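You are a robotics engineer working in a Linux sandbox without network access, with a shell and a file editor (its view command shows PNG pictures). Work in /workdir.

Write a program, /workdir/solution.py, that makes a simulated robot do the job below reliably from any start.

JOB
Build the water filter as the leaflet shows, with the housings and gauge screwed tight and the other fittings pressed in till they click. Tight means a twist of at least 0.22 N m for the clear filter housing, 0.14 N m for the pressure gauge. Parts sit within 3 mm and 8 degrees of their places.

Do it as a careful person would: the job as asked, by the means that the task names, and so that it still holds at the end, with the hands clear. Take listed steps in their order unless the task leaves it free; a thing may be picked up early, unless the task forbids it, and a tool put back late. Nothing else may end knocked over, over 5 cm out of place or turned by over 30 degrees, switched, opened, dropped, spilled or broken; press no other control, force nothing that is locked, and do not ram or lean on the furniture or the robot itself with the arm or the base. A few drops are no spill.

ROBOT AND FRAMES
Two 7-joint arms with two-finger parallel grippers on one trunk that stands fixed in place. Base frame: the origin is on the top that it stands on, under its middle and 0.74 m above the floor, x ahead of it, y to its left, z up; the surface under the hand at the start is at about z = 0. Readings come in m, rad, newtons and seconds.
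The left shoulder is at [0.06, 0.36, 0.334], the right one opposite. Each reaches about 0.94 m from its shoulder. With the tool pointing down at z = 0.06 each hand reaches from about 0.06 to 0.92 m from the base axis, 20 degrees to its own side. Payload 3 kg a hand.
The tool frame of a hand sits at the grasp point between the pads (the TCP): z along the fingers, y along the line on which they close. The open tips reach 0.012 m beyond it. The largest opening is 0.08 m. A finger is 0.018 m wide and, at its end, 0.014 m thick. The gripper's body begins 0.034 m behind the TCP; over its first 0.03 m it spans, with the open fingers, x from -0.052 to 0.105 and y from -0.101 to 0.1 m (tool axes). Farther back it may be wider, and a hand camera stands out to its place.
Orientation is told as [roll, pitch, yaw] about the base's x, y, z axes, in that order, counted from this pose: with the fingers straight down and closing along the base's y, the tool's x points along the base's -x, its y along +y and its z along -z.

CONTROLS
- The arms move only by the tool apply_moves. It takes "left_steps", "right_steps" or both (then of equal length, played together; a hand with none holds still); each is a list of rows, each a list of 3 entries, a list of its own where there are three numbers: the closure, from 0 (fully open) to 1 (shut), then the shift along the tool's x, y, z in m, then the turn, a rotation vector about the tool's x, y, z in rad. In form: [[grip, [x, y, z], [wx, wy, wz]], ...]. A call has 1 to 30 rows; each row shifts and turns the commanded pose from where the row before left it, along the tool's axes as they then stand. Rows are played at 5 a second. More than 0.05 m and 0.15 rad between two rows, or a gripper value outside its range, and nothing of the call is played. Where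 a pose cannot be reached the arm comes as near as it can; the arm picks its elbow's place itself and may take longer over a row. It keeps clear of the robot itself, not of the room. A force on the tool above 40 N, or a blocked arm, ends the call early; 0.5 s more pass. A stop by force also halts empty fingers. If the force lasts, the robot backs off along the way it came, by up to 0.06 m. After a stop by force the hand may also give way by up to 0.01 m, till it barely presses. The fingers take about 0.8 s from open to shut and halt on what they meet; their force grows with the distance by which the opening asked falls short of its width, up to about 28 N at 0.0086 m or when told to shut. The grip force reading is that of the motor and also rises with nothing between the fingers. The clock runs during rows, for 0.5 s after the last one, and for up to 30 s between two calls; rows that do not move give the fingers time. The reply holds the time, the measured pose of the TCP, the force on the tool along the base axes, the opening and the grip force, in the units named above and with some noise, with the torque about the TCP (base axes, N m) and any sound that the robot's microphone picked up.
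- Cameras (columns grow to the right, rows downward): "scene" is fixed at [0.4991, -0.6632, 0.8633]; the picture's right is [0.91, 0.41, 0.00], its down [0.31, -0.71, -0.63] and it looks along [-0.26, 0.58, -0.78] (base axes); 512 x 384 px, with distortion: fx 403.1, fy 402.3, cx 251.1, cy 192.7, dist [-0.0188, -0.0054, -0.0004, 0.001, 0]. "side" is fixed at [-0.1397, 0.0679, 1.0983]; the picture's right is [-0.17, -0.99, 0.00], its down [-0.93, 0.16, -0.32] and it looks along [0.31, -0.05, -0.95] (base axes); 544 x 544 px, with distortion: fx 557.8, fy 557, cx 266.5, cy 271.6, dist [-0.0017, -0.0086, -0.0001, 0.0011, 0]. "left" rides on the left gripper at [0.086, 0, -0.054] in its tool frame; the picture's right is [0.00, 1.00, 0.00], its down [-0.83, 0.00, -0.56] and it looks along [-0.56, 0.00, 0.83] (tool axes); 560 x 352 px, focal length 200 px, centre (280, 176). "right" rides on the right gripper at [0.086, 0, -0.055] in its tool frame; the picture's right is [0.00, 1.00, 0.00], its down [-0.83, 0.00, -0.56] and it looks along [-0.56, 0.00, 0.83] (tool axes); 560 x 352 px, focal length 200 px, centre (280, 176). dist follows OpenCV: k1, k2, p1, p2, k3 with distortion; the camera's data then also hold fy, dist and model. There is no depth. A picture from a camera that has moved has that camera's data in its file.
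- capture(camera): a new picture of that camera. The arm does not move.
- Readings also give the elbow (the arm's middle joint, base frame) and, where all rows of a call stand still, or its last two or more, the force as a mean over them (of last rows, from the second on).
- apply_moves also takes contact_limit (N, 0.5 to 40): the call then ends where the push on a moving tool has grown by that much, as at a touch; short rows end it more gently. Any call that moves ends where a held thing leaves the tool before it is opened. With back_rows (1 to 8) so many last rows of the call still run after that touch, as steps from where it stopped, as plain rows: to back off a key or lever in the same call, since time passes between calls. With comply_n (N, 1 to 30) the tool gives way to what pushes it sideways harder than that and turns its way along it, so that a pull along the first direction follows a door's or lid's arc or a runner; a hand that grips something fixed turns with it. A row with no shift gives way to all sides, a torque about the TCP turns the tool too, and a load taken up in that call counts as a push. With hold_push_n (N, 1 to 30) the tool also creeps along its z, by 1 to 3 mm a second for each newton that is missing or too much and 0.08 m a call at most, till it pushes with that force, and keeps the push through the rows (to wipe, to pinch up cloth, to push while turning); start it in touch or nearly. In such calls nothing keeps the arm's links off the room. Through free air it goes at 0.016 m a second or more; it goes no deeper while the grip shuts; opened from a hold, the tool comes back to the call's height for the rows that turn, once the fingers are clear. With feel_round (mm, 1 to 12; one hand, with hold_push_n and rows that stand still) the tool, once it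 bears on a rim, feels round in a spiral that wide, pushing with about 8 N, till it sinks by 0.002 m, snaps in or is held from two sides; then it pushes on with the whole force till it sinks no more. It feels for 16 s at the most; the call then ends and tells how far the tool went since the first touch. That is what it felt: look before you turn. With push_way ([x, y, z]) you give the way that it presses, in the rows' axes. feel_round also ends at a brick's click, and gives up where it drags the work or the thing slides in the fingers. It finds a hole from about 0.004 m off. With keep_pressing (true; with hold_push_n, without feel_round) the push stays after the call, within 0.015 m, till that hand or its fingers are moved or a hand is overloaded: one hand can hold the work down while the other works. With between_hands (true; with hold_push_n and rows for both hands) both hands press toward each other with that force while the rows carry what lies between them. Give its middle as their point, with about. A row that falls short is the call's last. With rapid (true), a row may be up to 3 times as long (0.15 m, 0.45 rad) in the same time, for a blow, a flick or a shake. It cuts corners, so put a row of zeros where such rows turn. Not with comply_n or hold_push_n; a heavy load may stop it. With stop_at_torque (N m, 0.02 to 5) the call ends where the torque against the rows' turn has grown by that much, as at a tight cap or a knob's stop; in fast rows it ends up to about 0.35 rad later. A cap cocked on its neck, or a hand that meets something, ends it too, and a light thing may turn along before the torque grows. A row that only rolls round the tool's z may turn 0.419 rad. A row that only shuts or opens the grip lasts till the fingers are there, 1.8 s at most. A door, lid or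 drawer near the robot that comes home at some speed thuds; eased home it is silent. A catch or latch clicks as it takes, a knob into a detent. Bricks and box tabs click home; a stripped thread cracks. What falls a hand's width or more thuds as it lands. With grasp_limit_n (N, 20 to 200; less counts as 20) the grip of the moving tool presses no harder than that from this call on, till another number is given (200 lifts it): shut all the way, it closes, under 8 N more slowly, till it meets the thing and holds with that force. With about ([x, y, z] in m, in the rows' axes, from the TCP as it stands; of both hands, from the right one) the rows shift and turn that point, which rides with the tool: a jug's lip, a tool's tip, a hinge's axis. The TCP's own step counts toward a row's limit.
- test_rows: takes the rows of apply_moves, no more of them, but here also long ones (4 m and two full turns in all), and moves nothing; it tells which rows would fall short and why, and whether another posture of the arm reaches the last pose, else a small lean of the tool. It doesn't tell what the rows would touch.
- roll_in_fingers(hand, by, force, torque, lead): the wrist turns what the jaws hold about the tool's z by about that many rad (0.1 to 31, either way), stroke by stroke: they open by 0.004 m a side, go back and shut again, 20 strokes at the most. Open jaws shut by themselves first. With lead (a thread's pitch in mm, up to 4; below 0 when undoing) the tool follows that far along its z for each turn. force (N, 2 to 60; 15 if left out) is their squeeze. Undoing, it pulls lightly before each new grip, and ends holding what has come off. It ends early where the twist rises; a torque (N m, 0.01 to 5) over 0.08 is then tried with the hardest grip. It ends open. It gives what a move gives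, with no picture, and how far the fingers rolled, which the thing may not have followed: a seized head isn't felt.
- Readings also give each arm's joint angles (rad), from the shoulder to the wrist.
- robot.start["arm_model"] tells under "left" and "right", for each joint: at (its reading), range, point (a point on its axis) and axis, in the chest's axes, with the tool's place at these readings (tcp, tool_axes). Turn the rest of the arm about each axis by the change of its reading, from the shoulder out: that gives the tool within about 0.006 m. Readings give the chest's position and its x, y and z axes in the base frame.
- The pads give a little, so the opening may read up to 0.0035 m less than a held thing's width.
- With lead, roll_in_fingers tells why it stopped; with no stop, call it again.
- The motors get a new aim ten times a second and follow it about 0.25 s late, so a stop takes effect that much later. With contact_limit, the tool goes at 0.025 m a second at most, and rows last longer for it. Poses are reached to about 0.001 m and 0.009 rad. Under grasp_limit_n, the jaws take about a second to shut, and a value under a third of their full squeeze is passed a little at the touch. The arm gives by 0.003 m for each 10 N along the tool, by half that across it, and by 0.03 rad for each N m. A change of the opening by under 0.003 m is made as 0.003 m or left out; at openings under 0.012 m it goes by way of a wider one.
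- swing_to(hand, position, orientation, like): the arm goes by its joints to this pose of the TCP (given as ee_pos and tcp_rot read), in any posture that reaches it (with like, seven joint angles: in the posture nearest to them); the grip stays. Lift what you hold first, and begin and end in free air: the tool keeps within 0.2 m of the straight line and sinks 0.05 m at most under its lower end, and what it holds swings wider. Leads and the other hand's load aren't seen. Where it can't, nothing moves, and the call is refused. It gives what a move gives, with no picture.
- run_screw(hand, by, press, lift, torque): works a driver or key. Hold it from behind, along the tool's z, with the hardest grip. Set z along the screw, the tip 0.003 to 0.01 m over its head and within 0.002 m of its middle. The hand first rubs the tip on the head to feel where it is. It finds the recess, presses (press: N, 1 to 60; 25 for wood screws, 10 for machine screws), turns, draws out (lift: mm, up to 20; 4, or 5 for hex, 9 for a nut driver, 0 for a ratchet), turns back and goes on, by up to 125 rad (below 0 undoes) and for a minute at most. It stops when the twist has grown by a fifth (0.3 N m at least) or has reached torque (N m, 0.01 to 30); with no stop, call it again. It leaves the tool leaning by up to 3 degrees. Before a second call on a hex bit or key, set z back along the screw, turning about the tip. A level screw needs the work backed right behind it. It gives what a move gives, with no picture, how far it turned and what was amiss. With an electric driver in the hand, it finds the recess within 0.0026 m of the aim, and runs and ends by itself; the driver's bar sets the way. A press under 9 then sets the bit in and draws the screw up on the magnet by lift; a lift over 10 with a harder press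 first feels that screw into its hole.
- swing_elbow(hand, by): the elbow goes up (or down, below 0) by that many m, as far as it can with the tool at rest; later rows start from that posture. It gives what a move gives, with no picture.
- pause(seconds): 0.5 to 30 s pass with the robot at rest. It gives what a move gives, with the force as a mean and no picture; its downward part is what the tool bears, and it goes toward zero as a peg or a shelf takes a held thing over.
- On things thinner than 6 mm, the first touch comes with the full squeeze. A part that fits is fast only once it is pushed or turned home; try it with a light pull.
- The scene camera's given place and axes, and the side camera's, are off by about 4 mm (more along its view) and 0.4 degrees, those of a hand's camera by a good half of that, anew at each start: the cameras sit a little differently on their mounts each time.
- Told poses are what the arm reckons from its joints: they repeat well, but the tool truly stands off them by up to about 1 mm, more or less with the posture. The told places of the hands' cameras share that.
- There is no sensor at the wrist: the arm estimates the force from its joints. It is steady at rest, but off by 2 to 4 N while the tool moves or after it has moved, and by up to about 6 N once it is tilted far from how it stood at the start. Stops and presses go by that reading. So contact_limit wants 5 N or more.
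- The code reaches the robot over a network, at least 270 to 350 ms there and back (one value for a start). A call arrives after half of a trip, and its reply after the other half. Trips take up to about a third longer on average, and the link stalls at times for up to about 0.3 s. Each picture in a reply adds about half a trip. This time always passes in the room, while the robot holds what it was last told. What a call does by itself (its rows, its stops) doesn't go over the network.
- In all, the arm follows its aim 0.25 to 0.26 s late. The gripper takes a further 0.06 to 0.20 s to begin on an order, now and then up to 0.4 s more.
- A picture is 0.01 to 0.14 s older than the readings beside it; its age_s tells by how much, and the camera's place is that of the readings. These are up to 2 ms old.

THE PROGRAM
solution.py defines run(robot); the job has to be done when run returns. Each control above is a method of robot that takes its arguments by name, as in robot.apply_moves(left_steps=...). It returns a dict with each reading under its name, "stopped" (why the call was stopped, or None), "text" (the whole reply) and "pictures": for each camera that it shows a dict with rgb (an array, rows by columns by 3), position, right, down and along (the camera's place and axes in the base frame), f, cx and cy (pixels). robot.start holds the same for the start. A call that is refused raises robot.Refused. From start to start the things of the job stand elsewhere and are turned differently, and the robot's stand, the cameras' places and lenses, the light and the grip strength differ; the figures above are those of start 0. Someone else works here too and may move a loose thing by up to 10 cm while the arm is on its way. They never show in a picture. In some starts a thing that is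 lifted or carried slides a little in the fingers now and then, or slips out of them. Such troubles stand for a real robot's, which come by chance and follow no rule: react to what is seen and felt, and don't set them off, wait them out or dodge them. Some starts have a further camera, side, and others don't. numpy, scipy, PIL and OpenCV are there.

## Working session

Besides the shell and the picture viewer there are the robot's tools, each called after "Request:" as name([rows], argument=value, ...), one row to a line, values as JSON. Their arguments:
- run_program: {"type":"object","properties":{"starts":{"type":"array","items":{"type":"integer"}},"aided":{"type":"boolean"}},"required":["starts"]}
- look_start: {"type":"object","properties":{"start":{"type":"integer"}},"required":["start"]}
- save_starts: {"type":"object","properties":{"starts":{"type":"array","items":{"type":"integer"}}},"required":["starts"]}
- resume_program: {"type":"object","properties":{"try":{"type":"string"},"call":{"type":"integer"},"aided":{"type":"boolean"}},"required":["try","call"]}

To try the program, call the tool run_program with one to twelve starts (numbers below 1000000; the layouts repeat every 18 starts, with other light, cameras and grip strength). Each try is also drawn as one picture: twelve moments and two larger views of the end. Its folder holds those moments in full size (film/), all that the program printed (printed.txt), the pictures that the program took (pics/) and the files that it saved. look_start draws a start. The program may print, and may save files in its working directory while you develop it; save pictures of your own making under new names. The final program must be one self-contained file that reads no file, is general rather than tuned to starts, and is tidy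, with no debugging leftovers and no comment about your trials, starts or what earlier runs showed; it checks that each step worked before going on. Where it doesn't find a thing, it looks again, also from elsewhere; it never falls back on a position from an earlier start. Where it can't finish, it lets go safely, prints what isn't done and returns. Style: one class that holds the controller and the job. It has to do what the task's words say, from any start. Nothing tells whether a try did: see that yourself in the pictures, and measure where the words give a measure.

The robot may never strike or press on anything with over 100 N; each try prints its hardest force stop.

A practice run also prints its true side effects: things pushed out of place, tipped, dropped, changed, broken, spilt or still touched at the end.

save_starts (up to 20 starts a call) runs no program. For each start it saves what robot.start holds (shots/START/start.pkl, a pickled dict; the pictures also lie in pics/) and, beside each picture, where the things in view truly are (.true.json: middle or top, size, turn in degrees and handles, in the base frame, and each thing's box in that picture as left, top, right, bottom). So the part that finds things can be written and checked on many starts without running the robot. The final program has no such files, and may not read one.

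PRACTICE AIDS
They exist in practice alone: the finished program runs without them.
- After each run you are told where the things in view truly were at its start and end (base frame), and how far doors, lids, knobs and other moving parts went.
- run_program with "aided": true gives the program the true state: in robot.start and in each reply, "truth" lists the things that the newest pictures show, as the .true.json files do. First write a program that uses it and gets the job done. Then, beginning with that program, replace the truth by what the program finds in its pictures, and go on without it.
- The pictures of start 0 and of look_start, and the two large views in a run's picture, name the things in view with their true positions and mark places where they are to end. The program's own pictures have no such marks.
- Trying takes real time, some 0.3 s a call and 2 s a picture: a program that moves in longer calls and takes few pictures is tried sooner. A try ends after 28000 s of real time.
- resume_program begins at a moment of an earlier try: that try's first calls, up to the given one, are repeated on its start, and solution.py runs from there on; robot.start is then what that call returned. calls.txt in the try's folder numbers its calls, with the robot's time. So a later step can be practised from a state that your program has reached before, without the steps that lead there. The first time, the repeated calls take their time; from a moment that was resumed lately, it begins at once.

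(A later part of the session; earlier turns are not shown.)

```bash
cd /workdir; sed -n 1,330p src/60_builder.py
```

```text
# ---------------------------------------------------------------- the job

# Heights on the base, in mm, at which a part enters its place, at which the hand leaves it, and at which it ends.
HEIGHTS = {"ring": (55, 55, 34), **{colour: (56, 37, 37) for colour in COLLARS}, "housing": (129, 45.4, 38),
           "elbow": (47.7, 35.7, 35.7), "gauge": (45.5, 40, 36.3), "stopper": (45.5, 35, 35),
           "knob": (52.5, 40.5, 40.5), "spout": (53.5, 35.5, 35.5)}
LEAFLET_ORDER = ([("ring", place) for place in COLLARS.values()] + list(COLLARS.items())
                 + [("housing", place) for place in COLLARS.values()] + list(PORTS.items()))
PUSH_FITS = ("elbow", "stopper", "knob", "spout")
TIGHT_TWIST = {"housing": 0.22, "gauge": 0.14}
PROOF_TURN = {"housing": 0.04, "gauge": 0.055}
THREAD_RUN = 3 * 2 * math.pi
GREY_BOARD_PARTS = ("housing", "ring", "stopper", "elbow")
SEARCH_ORDER = ("blue board", "grey board", "leaflet", *["housing"] * 3, *["ring"] * 3, "green", "black", "cream",
                "stopper", "knob", "gauge", "elbow", "spout")
# Eye, heading and dip of the left camera for the first look round; the right one mirrors them.
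SURVEY = (((0.30, 0.02, 0.31), -20, 80), ((0.30, 0.12, 0.29), -90, 70), ((0.33, 0.20, 0.33), 0, 85),
          ((0.29, 0.34, 0.33), 0, 80), ((0.42, 0.47, 0.33), 0, 85), ((0.40, 0.52, 0.33), -80, 75))
TABLE = ((0.12, -0.6), (0.66, 0.62))
TABLE_SPOTS = [np.array([x, y, 0.03]) for x in (0.22, 0.46) for y in (-0.5, -0.25, 0, 0.25, 0.5)]
ARM_STIFFNESS = 3000
PECKS = [0.75 * MM * math.sqrt(k + 1) * level(2.4 * k) for k in range(1, 21)]


def closure_for(opening):
    return round(float(np.clip(1 - opening / 0.08, 0, 1)), 3)


class FilterBuilder:
    """Builds the water filter. Whatever goes amiss raises a RuntimeError, and the step is planned anew."""

    def __init__(self, robot):
        self.robot, self.state, self.clicks = robot, robot.start, 0
        self.dice = np.random.default_rng(0)
        chest = frame(self.state["chest position"], np.transpose(self.state["chest axes"]))
        self.arms = [Record(name=name, side=side, chain=make_chain(self.state["arm_model"][name], chest), failures=[],
                            mount=Record(error=np.eye(4), doubt=8), closure=0.0, stance=None, part=None, grip=None)
                     for name, side in (("left", 1), ("right", -1))]
        for arm, other in (self.arms, self.arms[::-1]):
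            arm.aim, arm.other, arm.idle_twin = self.tool(arm), other, arm_thing(other.chain, PARKED)
        self.things, self.missing = [make_thing("robot", np.eye(4))], []
        self.base, self.walls = None, make_thing("walls", frame((0.63, 0.63, 0)))
        self.steps = [Record(kind=kind, place=place, part=None, run=0.0, stops=0, done=False)
                      for kind, place in LEAFLET_ORDER]

    # ........................................................... readings

    def read(self, arm, name):
        return np.array(self.state[f"{arm.name}_{name}"], float)

    def tool(self, arm):
        return frame(self.read(arm, "ee_pos"), Rotation.from_euler("xyz", self.read(arm, "tcp_rot")).as_matrix() @ DOWN)

    def bearing(self, arm):
        return self.read(arm, "contact_force")[2]

    def note(self, arm, reply, may_stop=False):
        """Takes in the reply to a move and keeps the commanded pose in step. Tells whether the move was stopped."""
        before, self.state = self.tool(arm), reply
        heard = [line for line in reply["text"].splitlines() if line.startswith("heard")]
        self.clicks += any("snap" in line or "click" in line for line in heard)
        tool, short = self.tool(arm), "out of reach" in reply["text"]
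        if reply["stopped"] or short:
            arm.aim = tool
        elif pose_gap(before, tool)[0] > 0.02 and length(self.read(arm, "contact_force")) < 6:
            arm.aim = halfway(arm.aim, tool)
        if arm.part and self.read(arm, "opening") < 0.3 * arm.grip.width:
            part, arm.part = arm.part, None
            part.pose = frame(tool[:3, 3] * (1, 1, 0))
            self.missing.append(part)
            raise RuntimeError(f"the {part.kind} slipped out of the fingers")
        if short or reply["stopped"] and not may_stop:
            raise self.failure(arm, "the arm did not get through")
        return bool(reply["stopped"])

    def failure(self, arm, why):
        """The error to raise where a stance has not worked; later plans avoid that stance."""
        arm.failures += [arm.stance.tool] if arm.stance else []
        return RuntimeError(why)

    # ............................................................. motion

    def play(self, arm, poses, **options):
        """Moves through poses and openings of the fingers, one a row. Tells whether one of the options stopped it."""
        for first in range(0, len(poses), 30):
            rows = []
            for pose in poses[first:first + 30]:
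                if np.isscalar(pose):
                    arm.closure, pose = closure_for(pose), arm.aim
                change = inverse(arm.aim) @ pose
                shift, spin = change[:3, 3].round(4), turn_vector(change).round(3)
                arm.aim = arm.aim @ frame(shift, turn(spin))
                rows.append([arm.closure, shift.tolist(), spin.tolist()])
            reply = self.robot.apply_moves(**{f"{arm.name}_steps": rows}, **options)
            if self.note(arm, reply, may_stop=bool(set(options) - {"rapid"})):
                return True
        return False

    def glide(self, arm, goal, step=0.045, **options):
        return self.play(arm, between(arm.aim, goal, step), **options)

    def lower(self, arm, goal, height, left=np.inf):
        """Comes straight down to the goal from a height, unless it is stopped twice with as much left. Gives that."""
        top = shifted(goal, height * Z)
        clear = shifted(arm.aim, max(0, top[2, 3] - arm.aim[2, 3]) * Z)
        poses = between(arm.aim, clear) + between(clear, top) + between(top, goal, 0.003 if height < 0.04 else 0.004)
        while self.play(arm, poses, contact_limit=8) and arm.aim[2, 3] - goal[2, 3] < left - 0.001:
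            left, poses = arm.aim[2, 3] - goal[2, 3], between(arm.aim, goal, 0.003)
            if left < 0.001:
                break
        return self.tool(arm)[2, 3] - goal[2, 3]

    def relax(self, arm):
        """Takes the push off whatever the hand bears on."""
        if self.bearing(arm) > 7:
            self.glide(arm, shifted(arm.aim, (self.bearing(arm) - 2) / ARM_STIFFNESS * Z))

    def set_fingers(self, arm, opening):
        if closure_for(opening) != arm.closure or self.read(arm, "opening") < opening - 0.003:
            self.play(arm, [opening])
        return float(self.read(arm, "opening"))

    def swing(self, arm, rung):
        """Goes by the joints to a pose and posture, or by rows along the same way."""
        start = self.read(arm, "joint angles")
        if length(start - rung.posture) > 0.2:
            angles = Rotation.from_matrix(rung.tool[:3, :3] @ DOWN).as_euler("xyz")
            try:
                reply = self.robot.swing_to(hand=arm.name, position=rung.tool[:3, 3].tolist(),
                                            orientation=angles.tolist(), like=rung.posture.tolist())
                arm.aim = rung.tool
                return self.note(arm, reply)
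            except self.robot.Refused:
                pass
        tools = [arm.aim, *joint_frames(arm.chain, joint_line(start, rung.posture, 0.08))[1:-1, 7], rung.tool]
        return self.play(arm, [pose for a, b in zip(tools, tools[1:]) for pose in between(a, b)])

    def travel(self, stance, alone=True):
        """Takes a hand over everything to somewhere straight above a stance, with the other arm out of the way."""
        arm = stance.arm
        if alone:
            self.park(arm.other)
        if arm.closure == 1 and not arm.part:
            self.set_fingers(arm, self.read(arm, "opening") + 0.012)
        arm.stance, points = stance, [HAND_POINTS, finger_points(self.read(arm, "opening"))]
        if arm.part:
            points.append(local(arm.grip.pose, probes(arm.part.kind).hull))
        start = Record(tool=arm.aim, posture=self.read(arm, "joint angles"))
        idle = arm_thing(arm.other.chain, self.read(arm.other, "joint angles"))
        way = plan_way(self.scene(), arm.chain, start, stance, np.vstack(points), idle)
        if way.cost == np.inf:
            raise self.failure(arm, "there is no free way for the arm")
        if way.rungs[0].tool[2, 3] > arm.aim[2, 3]:
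            self.glide(arm, way.rungs[0].tool)
        for rung in way.rungs[1:]:
            self.swing(arm, rung)

    def park(self, arm):
        if length(self.read(arm, "joint angles") - PARKED) > 0.25:
            tool = joint_frames(arm.chain, PARKED)[0, 7]
            self.travel(Record(arm=arm, tool=tool, posture=PARKED), alone=False)
            self.sink_to(arm, tool)

    def sink_to(self, arm, tool):
        """Comes down through free air to a pose, if that lies much lower. Tells whether it did."""
        higher = arm.aim[2, 3] > tool[2, 3] + 0.01
        if higher:
            self.glide(arm, tool)
        return higher

    # ............................................................. seeing

    def others(self, thing):
        return [other for other in self.things if other is not thing]

    def scene(self, without=None, arms=None, thorough=False):
        things = self.others(without) + [self.walls]
        return Record(arms=arms or [arm for arm in self.arms if not arm.part], things=things, thorough=thorough,
                      maps=relief(things + [make_thing("berth", np.eye(4))]))

    def snapshot(self, arm):
        picture = self.robot.capture(camera=arm.name)["pictures"][arm.name]
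        return picture, arm.mount, self.tool(arm), float(self.read(arm, "opening"))

    def look(self, arm):
        return read_view(*self.snapshot(arm))

    def survey(self, again):
        """Looks over the whole table with both cameras, finds how they sit on the hands, and finds the things."""
        shots = []
        for arm in self.arms:
            self.glide(arm, frame((*arm.aim[:2, 3], 0.37), DOWN))
            self.glide(arm, frame((0.38, 0.05 + 0.35 * arm.side, 0.34), DOWN))
        for arm, (eye, heading, dip) in itertools.product(self.arms, SURVEY):
            eye = np.multiply(eye, (1, arm.side, 1)) + bool(again) * self.dice.uniform(0, 0.02, 3)
            self.glide(arm, lookout(eye, heading * arm.side, dip))
            shots.append(self.snapshot(arm))
        views, mounts = [read_view(*shot) for shot in shots], [arm.mount for arm in self.arms]
        self.things, self.missing = self.things[:1], []
        base = search("base", views, (0.1, -0.3), (0.6, 0.3), self.things, self.dice)
        if not base or base.score < 0.45:
            raise RuntimeError("the base is not to be seen")
        refine([(view, base) for view in views], (6, 5, 4, 3, 2, 2, 1.5, 1), mounts)
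        refine([pad_sighting(view) for view in views], (3, 2, 1.5, 1, 1, 0.7), mounts)
        for mount in mounts:
            mount.doubt = 3
        views = [read_view(*shot) for shot in shots]
        self.things.append(settle("base", base.pose[None], views, self.things, self.dice))
        left = 0.4 + table_edge(views[3:6], np.array([0.55, 0.4, 0]), Y, 0.35)
        self.walls.pose = frame((0.45 + table_edge(views[3:6], np.array([0.45, left - 0.17, 0]), X, 0.15), left, 0))
        for kind in SEARCH_ORDER:
            self.find_first(kind, views, again)
        self.base = self.things[1]

    def find_first(self, kind, views, again):
        """Finds a thing in the survey's views: a part round its own board first, then anywhere."""
        tray = "grey board" if kind in GREY_BOARD_PARTS else "blue board"
        boards = [thing.pose for thing in self.things if thing.kind == tray and kind not in FURNITURE]
        areas = [(board[:2, 3] - 0.2, board[:2, 3] + 0.2) for board in boards] + [TABLE]
        hints, best = likely_poses(kind, self.things, self.dice), Record(score=0)
        for tries, area in zip((6, 12), areas):
            found = best.score < 0.8 and search(kind, views, *area, self.things, self.dice, hints, tries)
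            best = found if found and found.score > best.score else best
        if best.score > 0.75 - 0.1 * again * (kind in FURNITURE):
            self.things.append(best)
            best.pose = best.pose if kind in FURNITURE else at_rest(kind, best.pose)
        elif kind in FURNITURE:
            raise RuntimeError(f"the {kind} is not to be seen")
        else:
            self.missing.append(best if best.score else make_thing(kind, boards[0]))

    def lose(self, thing):
        """The error to raise where a thing is not where it was; it is looked for before anything else is done."""
        self.things = self.others(thing)
        self.missing.append(thing)
        if self.step_of(thing):
            self.step_of(thing).part = None
        return RuntimeError(f"the {thing.kind} is not where it was")

    def look_round(self, place, count):
        """Views of a place on the table from several sides."""
        stances, views = lookouts(self.scene(), place), []
        for _ in range(count * bool(stances)):
            arm = stances[0].arm
            now = self.read(arm, "joint angles")
            best = min(stances, key=lambda stance: stance.cost + 0.5 * length(stance.posture - now))
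            self.travel(best)
            self.set_fingers(arm, 0.08)
            self.sink_to(arm, best.tool)
            views.append(self.look(arm))
            for stance in stances:
                stance.cost += 6 * math.exp(-(length(stance.eye - best.eye) / 0.13) ** 2)
        return views

    def find_holder(self, thing, views, hints):
        """The base or a board at its old pose or near one of the hints, judged with whatever sits on it."""
        was, found = thing.pose, []
        screens = [other for other in self.things if not self.step_of(other)]
        for pose in (settle(thing.kind, np.array(hints), views, screens, self.dice).pose, was):
            self.move_to(thing, pose)
            found.append(refit(thing.kind, pose, views, leeway((0.005, 0.005, 0), 0.03 * Z), self.things, WIDE_SPREADS))
        best = max(found, key=lambda seen: seen.fit)
        return Record(pose=best.pose, score=best.fit / 0.6)

    def find_again(self, thing):
        """Looks for a thing round where it was, then farther and farther away."""
        was, views = np.append(middle_of(thing)[:2], 0.03), []
        for place in [was] + sorted(TABLE_SPOTS, key=lambda spot: length(spot - was)):
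            views += self.look_round(place, 3 if place is was else 2)
            moves = self.dice.normal(0, (0.07, 0.07, 0.3), (300, 3)) * self.dice.random((300, 1))
            hints = [thing.pose] + [shifted(turned(thing.pose, turn(spin * Z), was), (x, y, 0)) for x, y, spin in moves]
            if thing.kind in FURNITURE:
                found = self.find_holder(thing, views, hints)
            else:
                found = search(thing.kind, views, place - 0.2, place + 0.2, self.things, self.dice, hints)
            if found and found.score > 0.72:
                self.missing = [other for other in self.missing if other is not thing]
                self.things.append(thing)
                self.move_to(thing, found.pose if thing.kind in FURNITURE else at_rest(thing.kind, found.pose))
                self.check_neighbours(views[-3:], thing, middle_of(thing))
                return
        raise LookupError(f"the {thing.kind} is nowhere to be seen")

    def check_neighbours(self, views, target, place):
        """Makes sure that the loose parts round a place still are where they were, as far as they can be seen."""
        gone = []
        for thing in self.others(target):
            if thing.kind in HOLDS and not self.step_of(thing) and length((middle_of(thing) - place)[:2]) < 0.2:
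                screens = self.others(thing) + [arm.part for arm in self.arms if arm.part]
                hull = carry(thing.pose, probes(thing.kind).hull)
                clear = [view for view in views if in_sight(view, hull, screens).mean() > 0.7]
                if clear and refit(thing.kind, thing.pose, clear, leeway(0.002, 0.03), screens, (2, 1)).score < 0.4:
                    gone.append(self.lose(thing))
        if gone:
            raise gone[0]

    # ........................................................ bookkeeping

    def step_of(self, part):
        return next((step for step in self.steps if step.part is part), None)

    def loose_parts(self, *kinds):
        return [thing for thing in self.things if thing.kind in kinds and not self.step_of(thing)]

    def seat(self, step, stage):
        """The pose of a step's part as it enters (0), as the hand leaves it (1) or at its end (2), or in between."""
        height = np.interp(stage, (0, 1, 2), HEIGHTS[step.kind])
        return self.base.pose @ frame(np.array([*step.place, height]) * MM, turn((step.kind == "elbow") * math.pi * Z))

    def seated_pose(self, step):
        return self.seat(step, 1 + step.run / THREAD_RUN if step.kind in TIGHT_TWIST else 2)

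    def move_to(self, thing, pose):
        """Notes a thing's new pose; the parts that sit on the base go with it."""
        thing.pose = pose
        for step in self.steps:
            if step.part:
                step.part.pose = self.seated_pose(step)

    def track(self, thing, view):
        """Fits the base or a board to a close view. Gives the motion by which its pose was put right."""
        screens = self.others(thing) + [arm.part for arm in self.arms if arm.part]
        flat = frame(thing.pose[:3, 3] * (1, 1, 0), thing.pose[:3, :3])
        seen = refit(thing.kind, flat, [view], leeway((0.003, 0.003, 0.0005), 0.02 * Z), screens, WIDE_SPREADS)
        if seen.shown < 150:
            return np.eye(4)
        if seen.fit < 0.4:
            raise self.lose(thing)
```

```bash
cd /workdir; sed -n 330,640p src/60_builder.py; cat src/90_dev.py
```

```text
            raise self.lose(thing)
        change = seen.pose @ inverse(thing.pose)
        self.move_to(thing, seen.pose)
        return change

    # ........................................................... handling

    def approach(self, part, stance):
        """Brings the open fingers down round a part, as the camera shows it on the way. Gives the tool's goal."""
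        arm, offset = stance.arm, inverse(part.pose) @ stance.tool
        self.travel(stance)
        self.set_fingers(arm, stance.opening)
        views = [self.look(arm)]
        self.check_neighbours(views, part, middle_of(part))
        top = carry(part.pose, probes(part.kind).hull)[:, 2].max()
        hover = top + 0.012 - carry(stance.tool, FINGER_POINTS)[:, 2].min()
        for closer in (True, False):
            if self.step_of(part):
                self.track(self.base, views[-1])
            seen = refit(part.kind, part.pose, views, leeway((0.003, 0.003, 0.0003), 0.03), self.others(part))
            if seen.score < 0.5:
                raise self.lose(part)
            part.pose = part.pose if self.step_of(part) else at_rest(part.kind, seen.pose)
            tool = part.pose @ offset
            if np.any(np.greater(pose_gap(tool, stance.tool), (0.007, 0.15))):
                raise RuntimeError(f"the {part.kind} has moved a little")
            if not (closer and self.sink_to(arm, shifted(tool, hover * Z))):
                break
            views.append(self.look(arm))
        if self.lower(arm, tool, arm.aim[2, 3] - tool[2, 3] - 0.003) > 0.003:
            self.glide(arm, shifted(tool, hover * Z))
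            self.lose(part)
            raise self.failure(arm, f"the fingers met something beside the {part.kind}")
        self.relax(arm)
        return tool

    def close_on(self, part, stance):
        width = self.set_fingers(stance.arm, 0)
        if not max(stance.grip.width - 0.005, 0.0015) < width < stance.grip.width + 0.003:
            self.set_fingers(stance.arm, stance.opening)
            self.lose(part)
            raise self.failure(stance.arm, f"the fingers did not get the {part.kind}")

    def take(self, part, stance):
        arm = stance.arm
        tool = self.approach(part, stance)
        self.close_on(part, stance)
        miss = local(tool, self.read(arm, "ee_pos")) * (1, 0, 1)
        arm.part, arm.grip = part, Record(**{**vars(stance.grip), "pose": stance.grip.pose @ frame(miss)})
        self.things = self.others(part)
        self.glide(arm, shifted(arm.aim, 0.024 * Z), 0.008)

    def line_up(self, stance):
        """Holds the part just over where it goes, as the camera shows both. Gives the part's pose there."""
        arm, part, goal = stance.arm, stance.arm.part, stance.part
        holders = [thing for thing in self.things if thing.kind in ("base", *SOCKETS) and (stance.depth or stance.final)]
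        holder = min(holders, key=lambda thing: room_round([thing], goal[None, :3, 3], 0.1)[0], default=None)
        self.travel(stance)
        for closer in (True, False):
            view = self.look(arm)
            part.pose = refit_held(part.kind, view.tool @ inverse(arm.grip.pose), view, self.dice).pose
            arm.grip.pose = inverse(part.pose) @ view.tool
            if holder:
                goal = self.track(holder, view) @ goal
            if closer:
                self.check_neighbours([view], part, goal[:3, 3])
            tool = goal @ arm.grip.pose
            if np.any(np.greater(pose_gap(tool, stance.tool), (0.008, 0.1))):
                raise RuntimeError(f"the {part.kind} needs another stance")
            if not (closer and self.sink_to(arm, shifted(tool, (stance.depth + 0.014) * Z))):
                break
        return goal

    def feel_for_hole(self, arm, tool, force):
        """Lets a short part slide round on the rim till it sinks in. Gives the tool's goal below that place."""
        self.relax(arm)
        self.play(arm, [arm.aim] * 5, hold_push_n=force, feel_round=4, push_way=(-arm.aim[2, :3]).tolist())
        arm.aim = shifted(self.tool(arm), -max(0, self.bearing(arm) - 3) / ARM_STIFFNESS * Z)
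        return frame((*arm.aim[:2, 3], tool[2, 3]), tool[:3, :3])

    def peck_for_hole(self, arm, tool, slack):
        """Tries places round about with a long part, lifting it in between. Gives the tool's goal where it sinks in.

        First a look tells whether the part is in already and has only slid down in the fingers.
        """
        view, kind = self.look(arm), arm.part.kind
        held, left = view.tool @ inverse(arm.grip.pose), view.tool[2, 3] - tool[2, 3]
        stuck, sunk = (refit(kind, shifted(held, -drop * Z), [view], leeway(0.001, 0.02), self.things)
                       for drop in (0, left - slack + 0.003))
        if left < 0.035 and sunk.score > stuck.score + 0.08:
            return shifted(tool, (held[2, 3] - sunk.pose[2, 3]) * Z)
        for aside in PECKS:
            left = self.lower(arm, shifted(tool, aside), left + 0.003, left)
            if left < slack:
                return shifted(tool, aside)
        return tool

    def insert(self, arm, tool, depth, click):
        """Lowers the held part into its place and tells whether that worked; if not, it is drawn out again.

        A part that is to click is pressed home. Where no click is heard, a light pull shows whether it is fast.
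        """
        def left():
            return self.tool(arm)[2, 3] - tool[2, 3]

        clicks, slack = self.clicks, 0.0065 if click else min(0.004, 0.55 * depth)
        if self.lower(arm, tool, depth + 0.007) > slack and depth:
            if arm.grip.pose[2, 3] > 0.055:
                tool = self.peck_for_hole(arm, tool, slack)
            if left() > slack:
                tool = self.feel_for_hole(arm, tool, 26 if click else 9)
        if click and self.clicks == clicks and left() < slack:
            self.relax(arm)
            self.glide(arm, shifted(tool, -0.013 * Z), 0.001, contact_limit=27)
        self.relax(arm)
        if self.clicks > clicks if click else left() < slack or not depth:
            return True
        fast = click and left() < 0.002 and self.glide(arm, shifted(arm.aim, 0.007 * Z), 0.001, contact_limit=9)
        if not fast:
            self.glide(arm, shifted(tool, max(depth + 0.01, left() + 0.005) * Z), 0.006)
        return fast

    def put(self, stance, step):
        """Sets the held part down at a stance; if that is its seat, makes sure how it sits there."""
        arm, part = stance.arm, stance.arm.part
        goal, click = self.line_up(stance), stance.final and part.kind in PUSH_FITS
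        if not self.insert(arm, goal @ arm.grip.pose, stance.depth, click):
            raise self.failure(arm, f"the {part.kind} did not go in")
        part.pose = self.seated_pose(step) if stance.final else goal
        if click:
            step.part, step.done = part, True
        self.let_go(arm, stance.opening)
        if stance.final and not click:
            self.check_seat(arm, part, step)

    def let_go(self, arm, opening):
        self.things.append(arm.part)
        arm.part, back = None, arm.aim @ frame(-arm.grip.back * Z)
        self.play(arm, [opening, *between(arm.aim, back, 0.014), *between(back, shifted(back, 0.04 * Z), 0.014)])

    def check_seat(self, arm, part, step):
        """Looks how a part sits in its place."""
        view = self.look(arm)
        self.track(self.base, view)
        seat, others = self.seated_pose(step), self.others(part)
        if part.kind == "ring":
            seen = refit_ring(seat, view, others)
        else:
            seen = refit(part.kind, seat, [view], leeway(0.001, 0.02), others)
        part.pose = seen.pose
        if seen.fit < 0.45:
            raise self.lose(part)

    def push_ring_down(self, ring, step):
        """Presses the high side of a ring off the top of its collar with the fingertips."""
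        outward = -level(azimuth_of(ring.pose[:3, 2] * ring.pose[2, 2]))
        stance = plan_poke(self.scene(ring), self.seat(step, 2)[:3, 3] + 0.025 * (outward + Z), outward)
        if stance.cost == np.inf:
            raise RuntimeError("there is no room to press the ring down")
        arm = stance.arm
        self.travel(stance)
        self.set_fingers(arm, 0)
        self.sink_to(arm, shifted(stance.tool, 0.03 * Z))
        tool = self.track(self.base, self.look(arm)) @ stance.tool
        self.glide(arm, shifted(tool, 0.003 * Z))
        self.glide(arm, shifted(tool, -0.012 * Z), 0.002, contact_limit=12)
        self.glide(arm, shifted(tool, 0.05 * Z), 0.02)
        self.check_seat(arm, ring, step)

    def turned_since(self, arm, posture):
        """The angle by which the hand has turned clockwise since the arm had a posture."""
        tools = joint_frames(arm.chain, joint_line(posture, self.read(arm, "joint angles"), 0.3))[:, 7]
        return -np.sum(wrap(np.diff(np.arctan2(tools[:, 1, 1], tools[:, 0, 1]))))

    def turn_on(self, step, stroke):
        """Turns a gripped part by one stroke. If it stops on the way, lets go and gives the twist that it stood."""
        arm, axis, start = stroke.arm, step.part.pose[:3, 3], self.read(stroke.arm, "joint angles")
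        lead = (HEIGHTS[step.kind][1] - HEIGHTS[step.kind][2]) * MM / THREAD_RUN
        pose, stopped = shifted(self.tool(arm), -0.001 * Z), False
        try:
            free = min(stroke.sweep, THREAD_RUN - 0.5 - step.run)
            if free > 0.1:
                poses = helix(pose, axis, -free, lead * free, stroke.pace)
                stopped, pose = self.play(arm, poses, stop_at_torque=0.8, rapid=stroke.rapid), arm.aim
            rest = stroke.sweep - self.turned_since(arm, start)
            if rest > 0.1:
                stopped = self.play(arm, helix(pose, axis, -rest, lead * rest, 0.06), stop_at_torque=0.5)
        finally:
            step.run += self.turned_since(arm, start)
            self.move_to(step.part, step.part.pose)
        if not stopped:
            return 0
        self.play(arm, [turned(arm.aim, turn(-PROOF_TURN[step.kind] * Z), axis)] * 3)
        twist = self.read(arm, "moment")[2]
        self.set_fingers(arm, stroke.opening)
        return twist - self.read(arm, "moment")[2]

    def screw(self, step):
        """Turns a housing or the gauge down its thread, stroke by stroke, till the twist shows that it is tight."""
        part = step.part
        for thorough in (False, True):
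            stroke = plan_stroke(self.scene(part, thorough=thorough), part.kind, self.seat(step, 2))
            if stroke.cost < 30:
                break
        if stroke.cost == np.inf:
            raise RuntimeError(f"there is no room to turn the {part.kind}")
        arm, stroke.tool = stroke.arm, part.pose @ inverse(self.seat(step, 2)) @ stroke.tool
        stroke.rapid, stroke.pace = (True, 0.3) if stroke.tool[2, 2] < -0.99 else (False, 0.135)
        self.approach(part, stroke)
        start = self.read(arm, "joint angles")
        for _ in range(3 + int((max(THREAD_RUN - step.run, 0) + 3) / stroke.sweep)):
            self.close_on(part, stroke)
            if self.turn_on(step, stroke) > TIGHT_TWIST[part.kind] + 0.15:
                step.stops += 1
                step.done = step.run > 0.95 * THREAD_RUN or step.stops == 3
                break
            sink = arm.aim[2, 3] - (part.pose @ stroke.grip.pose)[2, 3]
            lifted = shifted(arm.aim, 0.003 * Z)
            back = helix(lifted, part.pose[:3, 3], self.turned_since(arm, start), sink, stroke.pace)
            self.play(arm, [stroke.opening, lifted, *back, *[shifted(back[-1], -0.003 * Z)] * 2, 0], rapid=stroke.rapid)
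        if not step.done:
            self.lose(part)
            raise self.failure(arm, f"the {part.kind} does not get tight at the end of its thread")

    # ............................................................ the job

    def plan(self, part, goal, depth, detour, thorough):
        for arm in self.arms:
            if arm.part is part:
                held = {(arm.name, -1): Record(arm=arm, grip=arm.grip, number=-1, cost=0)}
                return plan_move(self.scene(None, [arm], thorough), part, goal, depth, detour + 3, held)
        return plan_move(self.scene(part, None, thorough), part, goal, depth, detour)

    def choose_move(self, step, detour):
        """The easiest next move of a fitting part toward a step's seat."""
        goal, depth = self.seat(step, 1), (HEIGHTS[step.kind][0] - HEIGHTS[step.kind][1]) * MM
        parts = [arm.part for arm in self.arms if arm.part] or self.loose_parts(step.kind)
        for thorough in (False, True):
            moves = [self.plan(part, goal if part.kind == step.kind else None, depth, detour, thorough) for part in parts]
            best = min(moves, key=lambda move: move.cost)
            if best.cost < 12:
                break
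        if best.cost == np.inf:
            raise LookupError(f"there is no way to get the {step.kind} to its place")
        return best

    def advance(self, step, attempt):
        """Does the next thing that a step needs."""
        if not self.base:
            self.survey(attempt)
        while self.missing:
            self.find_again(self.missing[0])
        middle = carry(self.seat(step, 2), SHAPES[step.kind].middle)
        part = min(self.loose_parts(step.kind), key=lambda part: length(middle_of(part) - middle), default=None)
        off = middle_of(part) - middle if part else np.ones(3)
        thread = (HEIGHTS[step.kind][1] - HEIGHTS[step.kind][2]) * MM * (step.kind in TIGHT_TWIST)
        if step.part:
            self.screw(step)
        elif length(off - np.clip(off[2], 0, thread) * Z) < 0.003 and step.kind not in PUSH_FITS:
            if thread and abs(off[2] - thread * (1 - step.run / THREAD_RUN)) > 0.0025:
                step.run = THREAD_RUN * np.clip(0.85 - off[2] / thread, 0, 0.85)
            step.part, step.done, part.pose = part, not thread, self.seated_pose(step)
        elif length(off[:2]) < 0.007 and step.kind == "ring":
            self.push_ring_down(part, step)
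        else:
            step.run, move = 0.0, self.choose_move(step, 2 + 2 * attempt)
            if not move.take.arm.part:
                self.take(move.part, move.take)
            self.put(move.put, step)

    def complete(self, step):
        hitch = None
        for attempt in range(18):
            try:
                self.advance(step, attempt)
            except (RuntimeError, self.robot.Refused) as error:
                hitch = error
            if step.done:
                return
        raise LookupError(hitch or f"the {step.kind} does not get to its place")

    def stand_clear(self, arm):
        """Sets down whatever a hand still holds and takes the arm away."""
        for attempt in range(4):
            try:
                if arm.part:
                    move = self.plan(arm.part, None, 0, 0, True)
                    if move.cost < np.inf and attempt < 2:
                        self.put(move.put, None)
                    else:
                        self.lower(arm, shifted(arm.aim, -arm.aim[2, 3] * Z), arm.aim[2, 3])
                        self.let_go(arm, arm.grip.width + 0.016)
                return self.park(arm)
            except (RuntimeError, self.robot.Refused) as error:
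                print(f"The {arm.name} arm is not clear yet: {error}.")

    def run(self):
        try:
            for step in self.steps:
                self.complete(step)
        except LookupError as reason:
            print(f"Not done: {', '.join(step.kind for step in self.steps if not step.done)} ({reason}).")
        for arm in self.arms:
            self.stand_clear(arm)


def run(robot):
    FilterBuilder(robot).run()


# ---- development hooks
import pickle as _pk, time as _tm, traceback as _tb, os as _os
np.set_printoptions(suppress=True, linewidth=220, precision=1)
_D = Record(log=None, truth=[], calls=0, replies=None, time=0, depth=0, b=None, t0=_tm.time())
_KNOWN = ('time', 'left_', 'right_', 'chest', 'left joints allow', 'right joints allow', 'stops so far')
def _log(*a):
    _D.log.write(f"{_D.calls:4d} {_D.time:6.1f} " + " ".join(map(str, a)) + "\n"); _D.log.flush()
def _mm(v): return "[" + " ".join(f"{x*1000:.1f}" for x in v) + "]"
def _true(kind, pose):
    name = {'grey board': 'grey parts', 'blue board': 'blue parts'}.get(kind, kind)
    mid = carry(pose, SHAPES[kind].middle)
    c = [t for t in _D.truth if name in t['name']]
    if not c: return _mm(mid) + ' tilt%.1f' % (angle_between(pose[:3, 2], Z) / DEG)
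    t = min(c, key=lambda t: length(t['centre'] - mid))
    return f"{_mm(mid)} err{_mm(mid - t['centre'])} tilt {angle_between(pose[:3,2],Z)/DEG:.1f}/{t['tilt']}" + (f" yaw {azimuth_of(pose[:3,0])/DEG:.1f}/{t['yaw']}" if kind not in ROUND else '')
class _Rec:
    def __init__(s, robot):
        s._r = robot; s.start = robot.start; s.Refused = robot.Refused
        s._save('start', {}, robot.start)
    def _save(s, name, k, r):
        if _D.replies:
            if isinstance(r, dict): r = {**r, 'pictures': {c: {**p, 'rgb': cv2.imencode('.png', p['rgb'])[1]} for c, p in (r.get('pictures') or {}).items()}}
            _pk.dump((name, k, r), _D.replies); _D.replies.flush()
    def __getattr__(s, name):
        def call(**k):
            _D.calls += 1
            try: r = getattr(s._r, name)(**k)
            except s.Refused as e:
                s._save(name, k, str(e)); _log('REFUSED', name, str(e)[:150], k if name == 'swing_to' else ''); raise
            s._save(name, k, r)
            if name == 'capture': _D.truth = r.get('truth') or []; _log('  . capture', k['camera']); return r
            _D.time = r['time']; h = k.get('hand') or ('left' if 'left_steps' in k else 'right')
            arm = _D.b.arms[h == 'right']; T = frame(r[h + '_ee_pos'], Rotation.from_euler('xyz', r[h + '_tcp_rot']).as_matrix() @ DOWN)
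            extra = [l[:150] for l in r['text'].split('\n') if not l.startswith(_KNOWN)]
            _log('  .', h[0], 'swing' if name == 'swing_to' else len(k[h + '_steps']), {a: b for a, b in k.items() if not isinstance(b, (list, str))} or '', _mm(T[:3, 3]), 'e' + _mm(T[:3, 3] - arm.aim[:3, 3]), _mm(turn_vector(T[:3, :3] @ arm.aim[:3, :3].T)),
                 'F', r[h + '_contact_force'], 'Mz', r[h + '_moment'][2], 'op %.1f' % (r[h + '_opening'] * 1000), 'dq%.2f' % length(np.subtract(r[h + '_joint angles'], k['like'])) if 'like' in k else '', *(['!'] + extra if extra else []))
            return r
        return call
def _wrap(owner, name, before=None, after=None):
    f = owner[name] if isinstance(owner, dict) else getattr(owner, name)
    def g(*a, **k):
        if before: before(*a, **k)
        try: r = f(*a, **k)
        except Exception as e:
            if not getattr(e, 'told', 0): e.told = 1; _log('HITCH', type(e).__name__, e, '' if type(e) in (RuntimeError, LookupError) else _tb.format_exc())
            raise
        if after: after(r, *a, **k)
        return r
    owner.__setitem__(name, g) if isinstance(owner, dict) else setattr(owner, name, g)
def _st(s): return f"{s.arm.name} {_mm(s.tool[:3,3])} tilt{angle_between(s.tool[:3,2],-Z)/DEG:.0f} op{s.opening*1000:.0f} c{s.cost:.1f}" if hasattr(s, 'tool') else 'held'
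import sys as _sys
_G = globals()
_wrap(_G, 'refit', after=lambda t, kind, pose, *a, **k: _log('    fit', _sys._getframe(2).f_code.co_name, kind, 's%.2f f%.2f' % (t.score, t.fit), 'd' + _mm(middle_of(t) - carry(pose, t.shape.middle)), _true(kind, t.pose)))
_wrap(_G, 'refit_held', before=lambda kind, pose, *a: _log('    prior', kind, _true(kind, pose)))
_wrap(_G, 'search', after=lambda t, kind, *a, **k: _log('  search', kind, t and 's%.2f f%.2f ' % (t.score, t.fit) + _true(kind, t.pose)))
_wrap(_G, 'plan_way', after=lambda w, *a: _log('  way c%.1f' % w.cost, [round(r.tool[2, 3] * 1000) for r in getattr(w, 'rungs', [])]))
_wrap(_G, 'plan_stroke', after=lambda s, sc, kind, p: _log('STROKE', kind, s.cost < 1e9 and _st(s) + ' sweep%.0f' % (s.sweep / DEG)))
_wrap(FilterBuilder, 'choose_move', after=lambda m, *a: _log('MOVE', m.part.kind, _st(m.take), '->', _st(m.put), 'final' * m.put.final, 'w%.0f z%.0f gc%.1f' % (m.put.grip.width * 1000, m.put.grip.pose[2,3] * 1000, m.put.grip.cost), 'cpu%.0f real%.0f' % (_tm.process_time(), _tm.time() - _D.t0)))
_wrap(FilterBuilder, 'advance', after=lambda r, b, step, n: step.done and _log('DONE', step.kind, 'run%.2f' % (step.run / 2 / math.pi) if step.run else ''))
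_wrap(_G, 'plan_poke', after=lambda s, *a: _log('MOVE poke', s.cost < 1e9 and _st(s)))
def _peek(b, arm, *names):
    b.robot.capture(camera=arm.name); _log('    TRUE', [(t['name'].split()[-1], _mm(t['centre']), t['yaw'], t['tilt']) for t in _D.truth if any(n in t['name'] for n in names) and length((t['centre'] - b.tool(arm)[:3, 3])[:2]) < (0.2 if 'base' in t['name'] else .07)])
_wrap(FilterBuilder, 'survey'); _wrap(FilterBuilder, 'park')
_wrap(FilterBuilder, 'turn_on', after=lambda r, b, step, s: r and _log('TWIST %.2f run%.2f' % (r, step.run / 2 / math.pi)))
def run(robot, record=True):
    _D.log = open('log.txt' if record else '/tmp/replay.txt', 'w'); _D.replies = record and open('replies.pkl', 'wb')
    _D.b = FilterBuilder(_Rec(robot))
    if 'DEV_SETUP' in _G: DEV_SETUP(_D.b)
    try: _D.b.run()
    except SystemExit: pass
    finally: _log('END', sum(s.done for s in _D.b.steps), 'cpu%.0f real%.0f' % (_tm.process_time(), _tm.time() - _D.t0))
```

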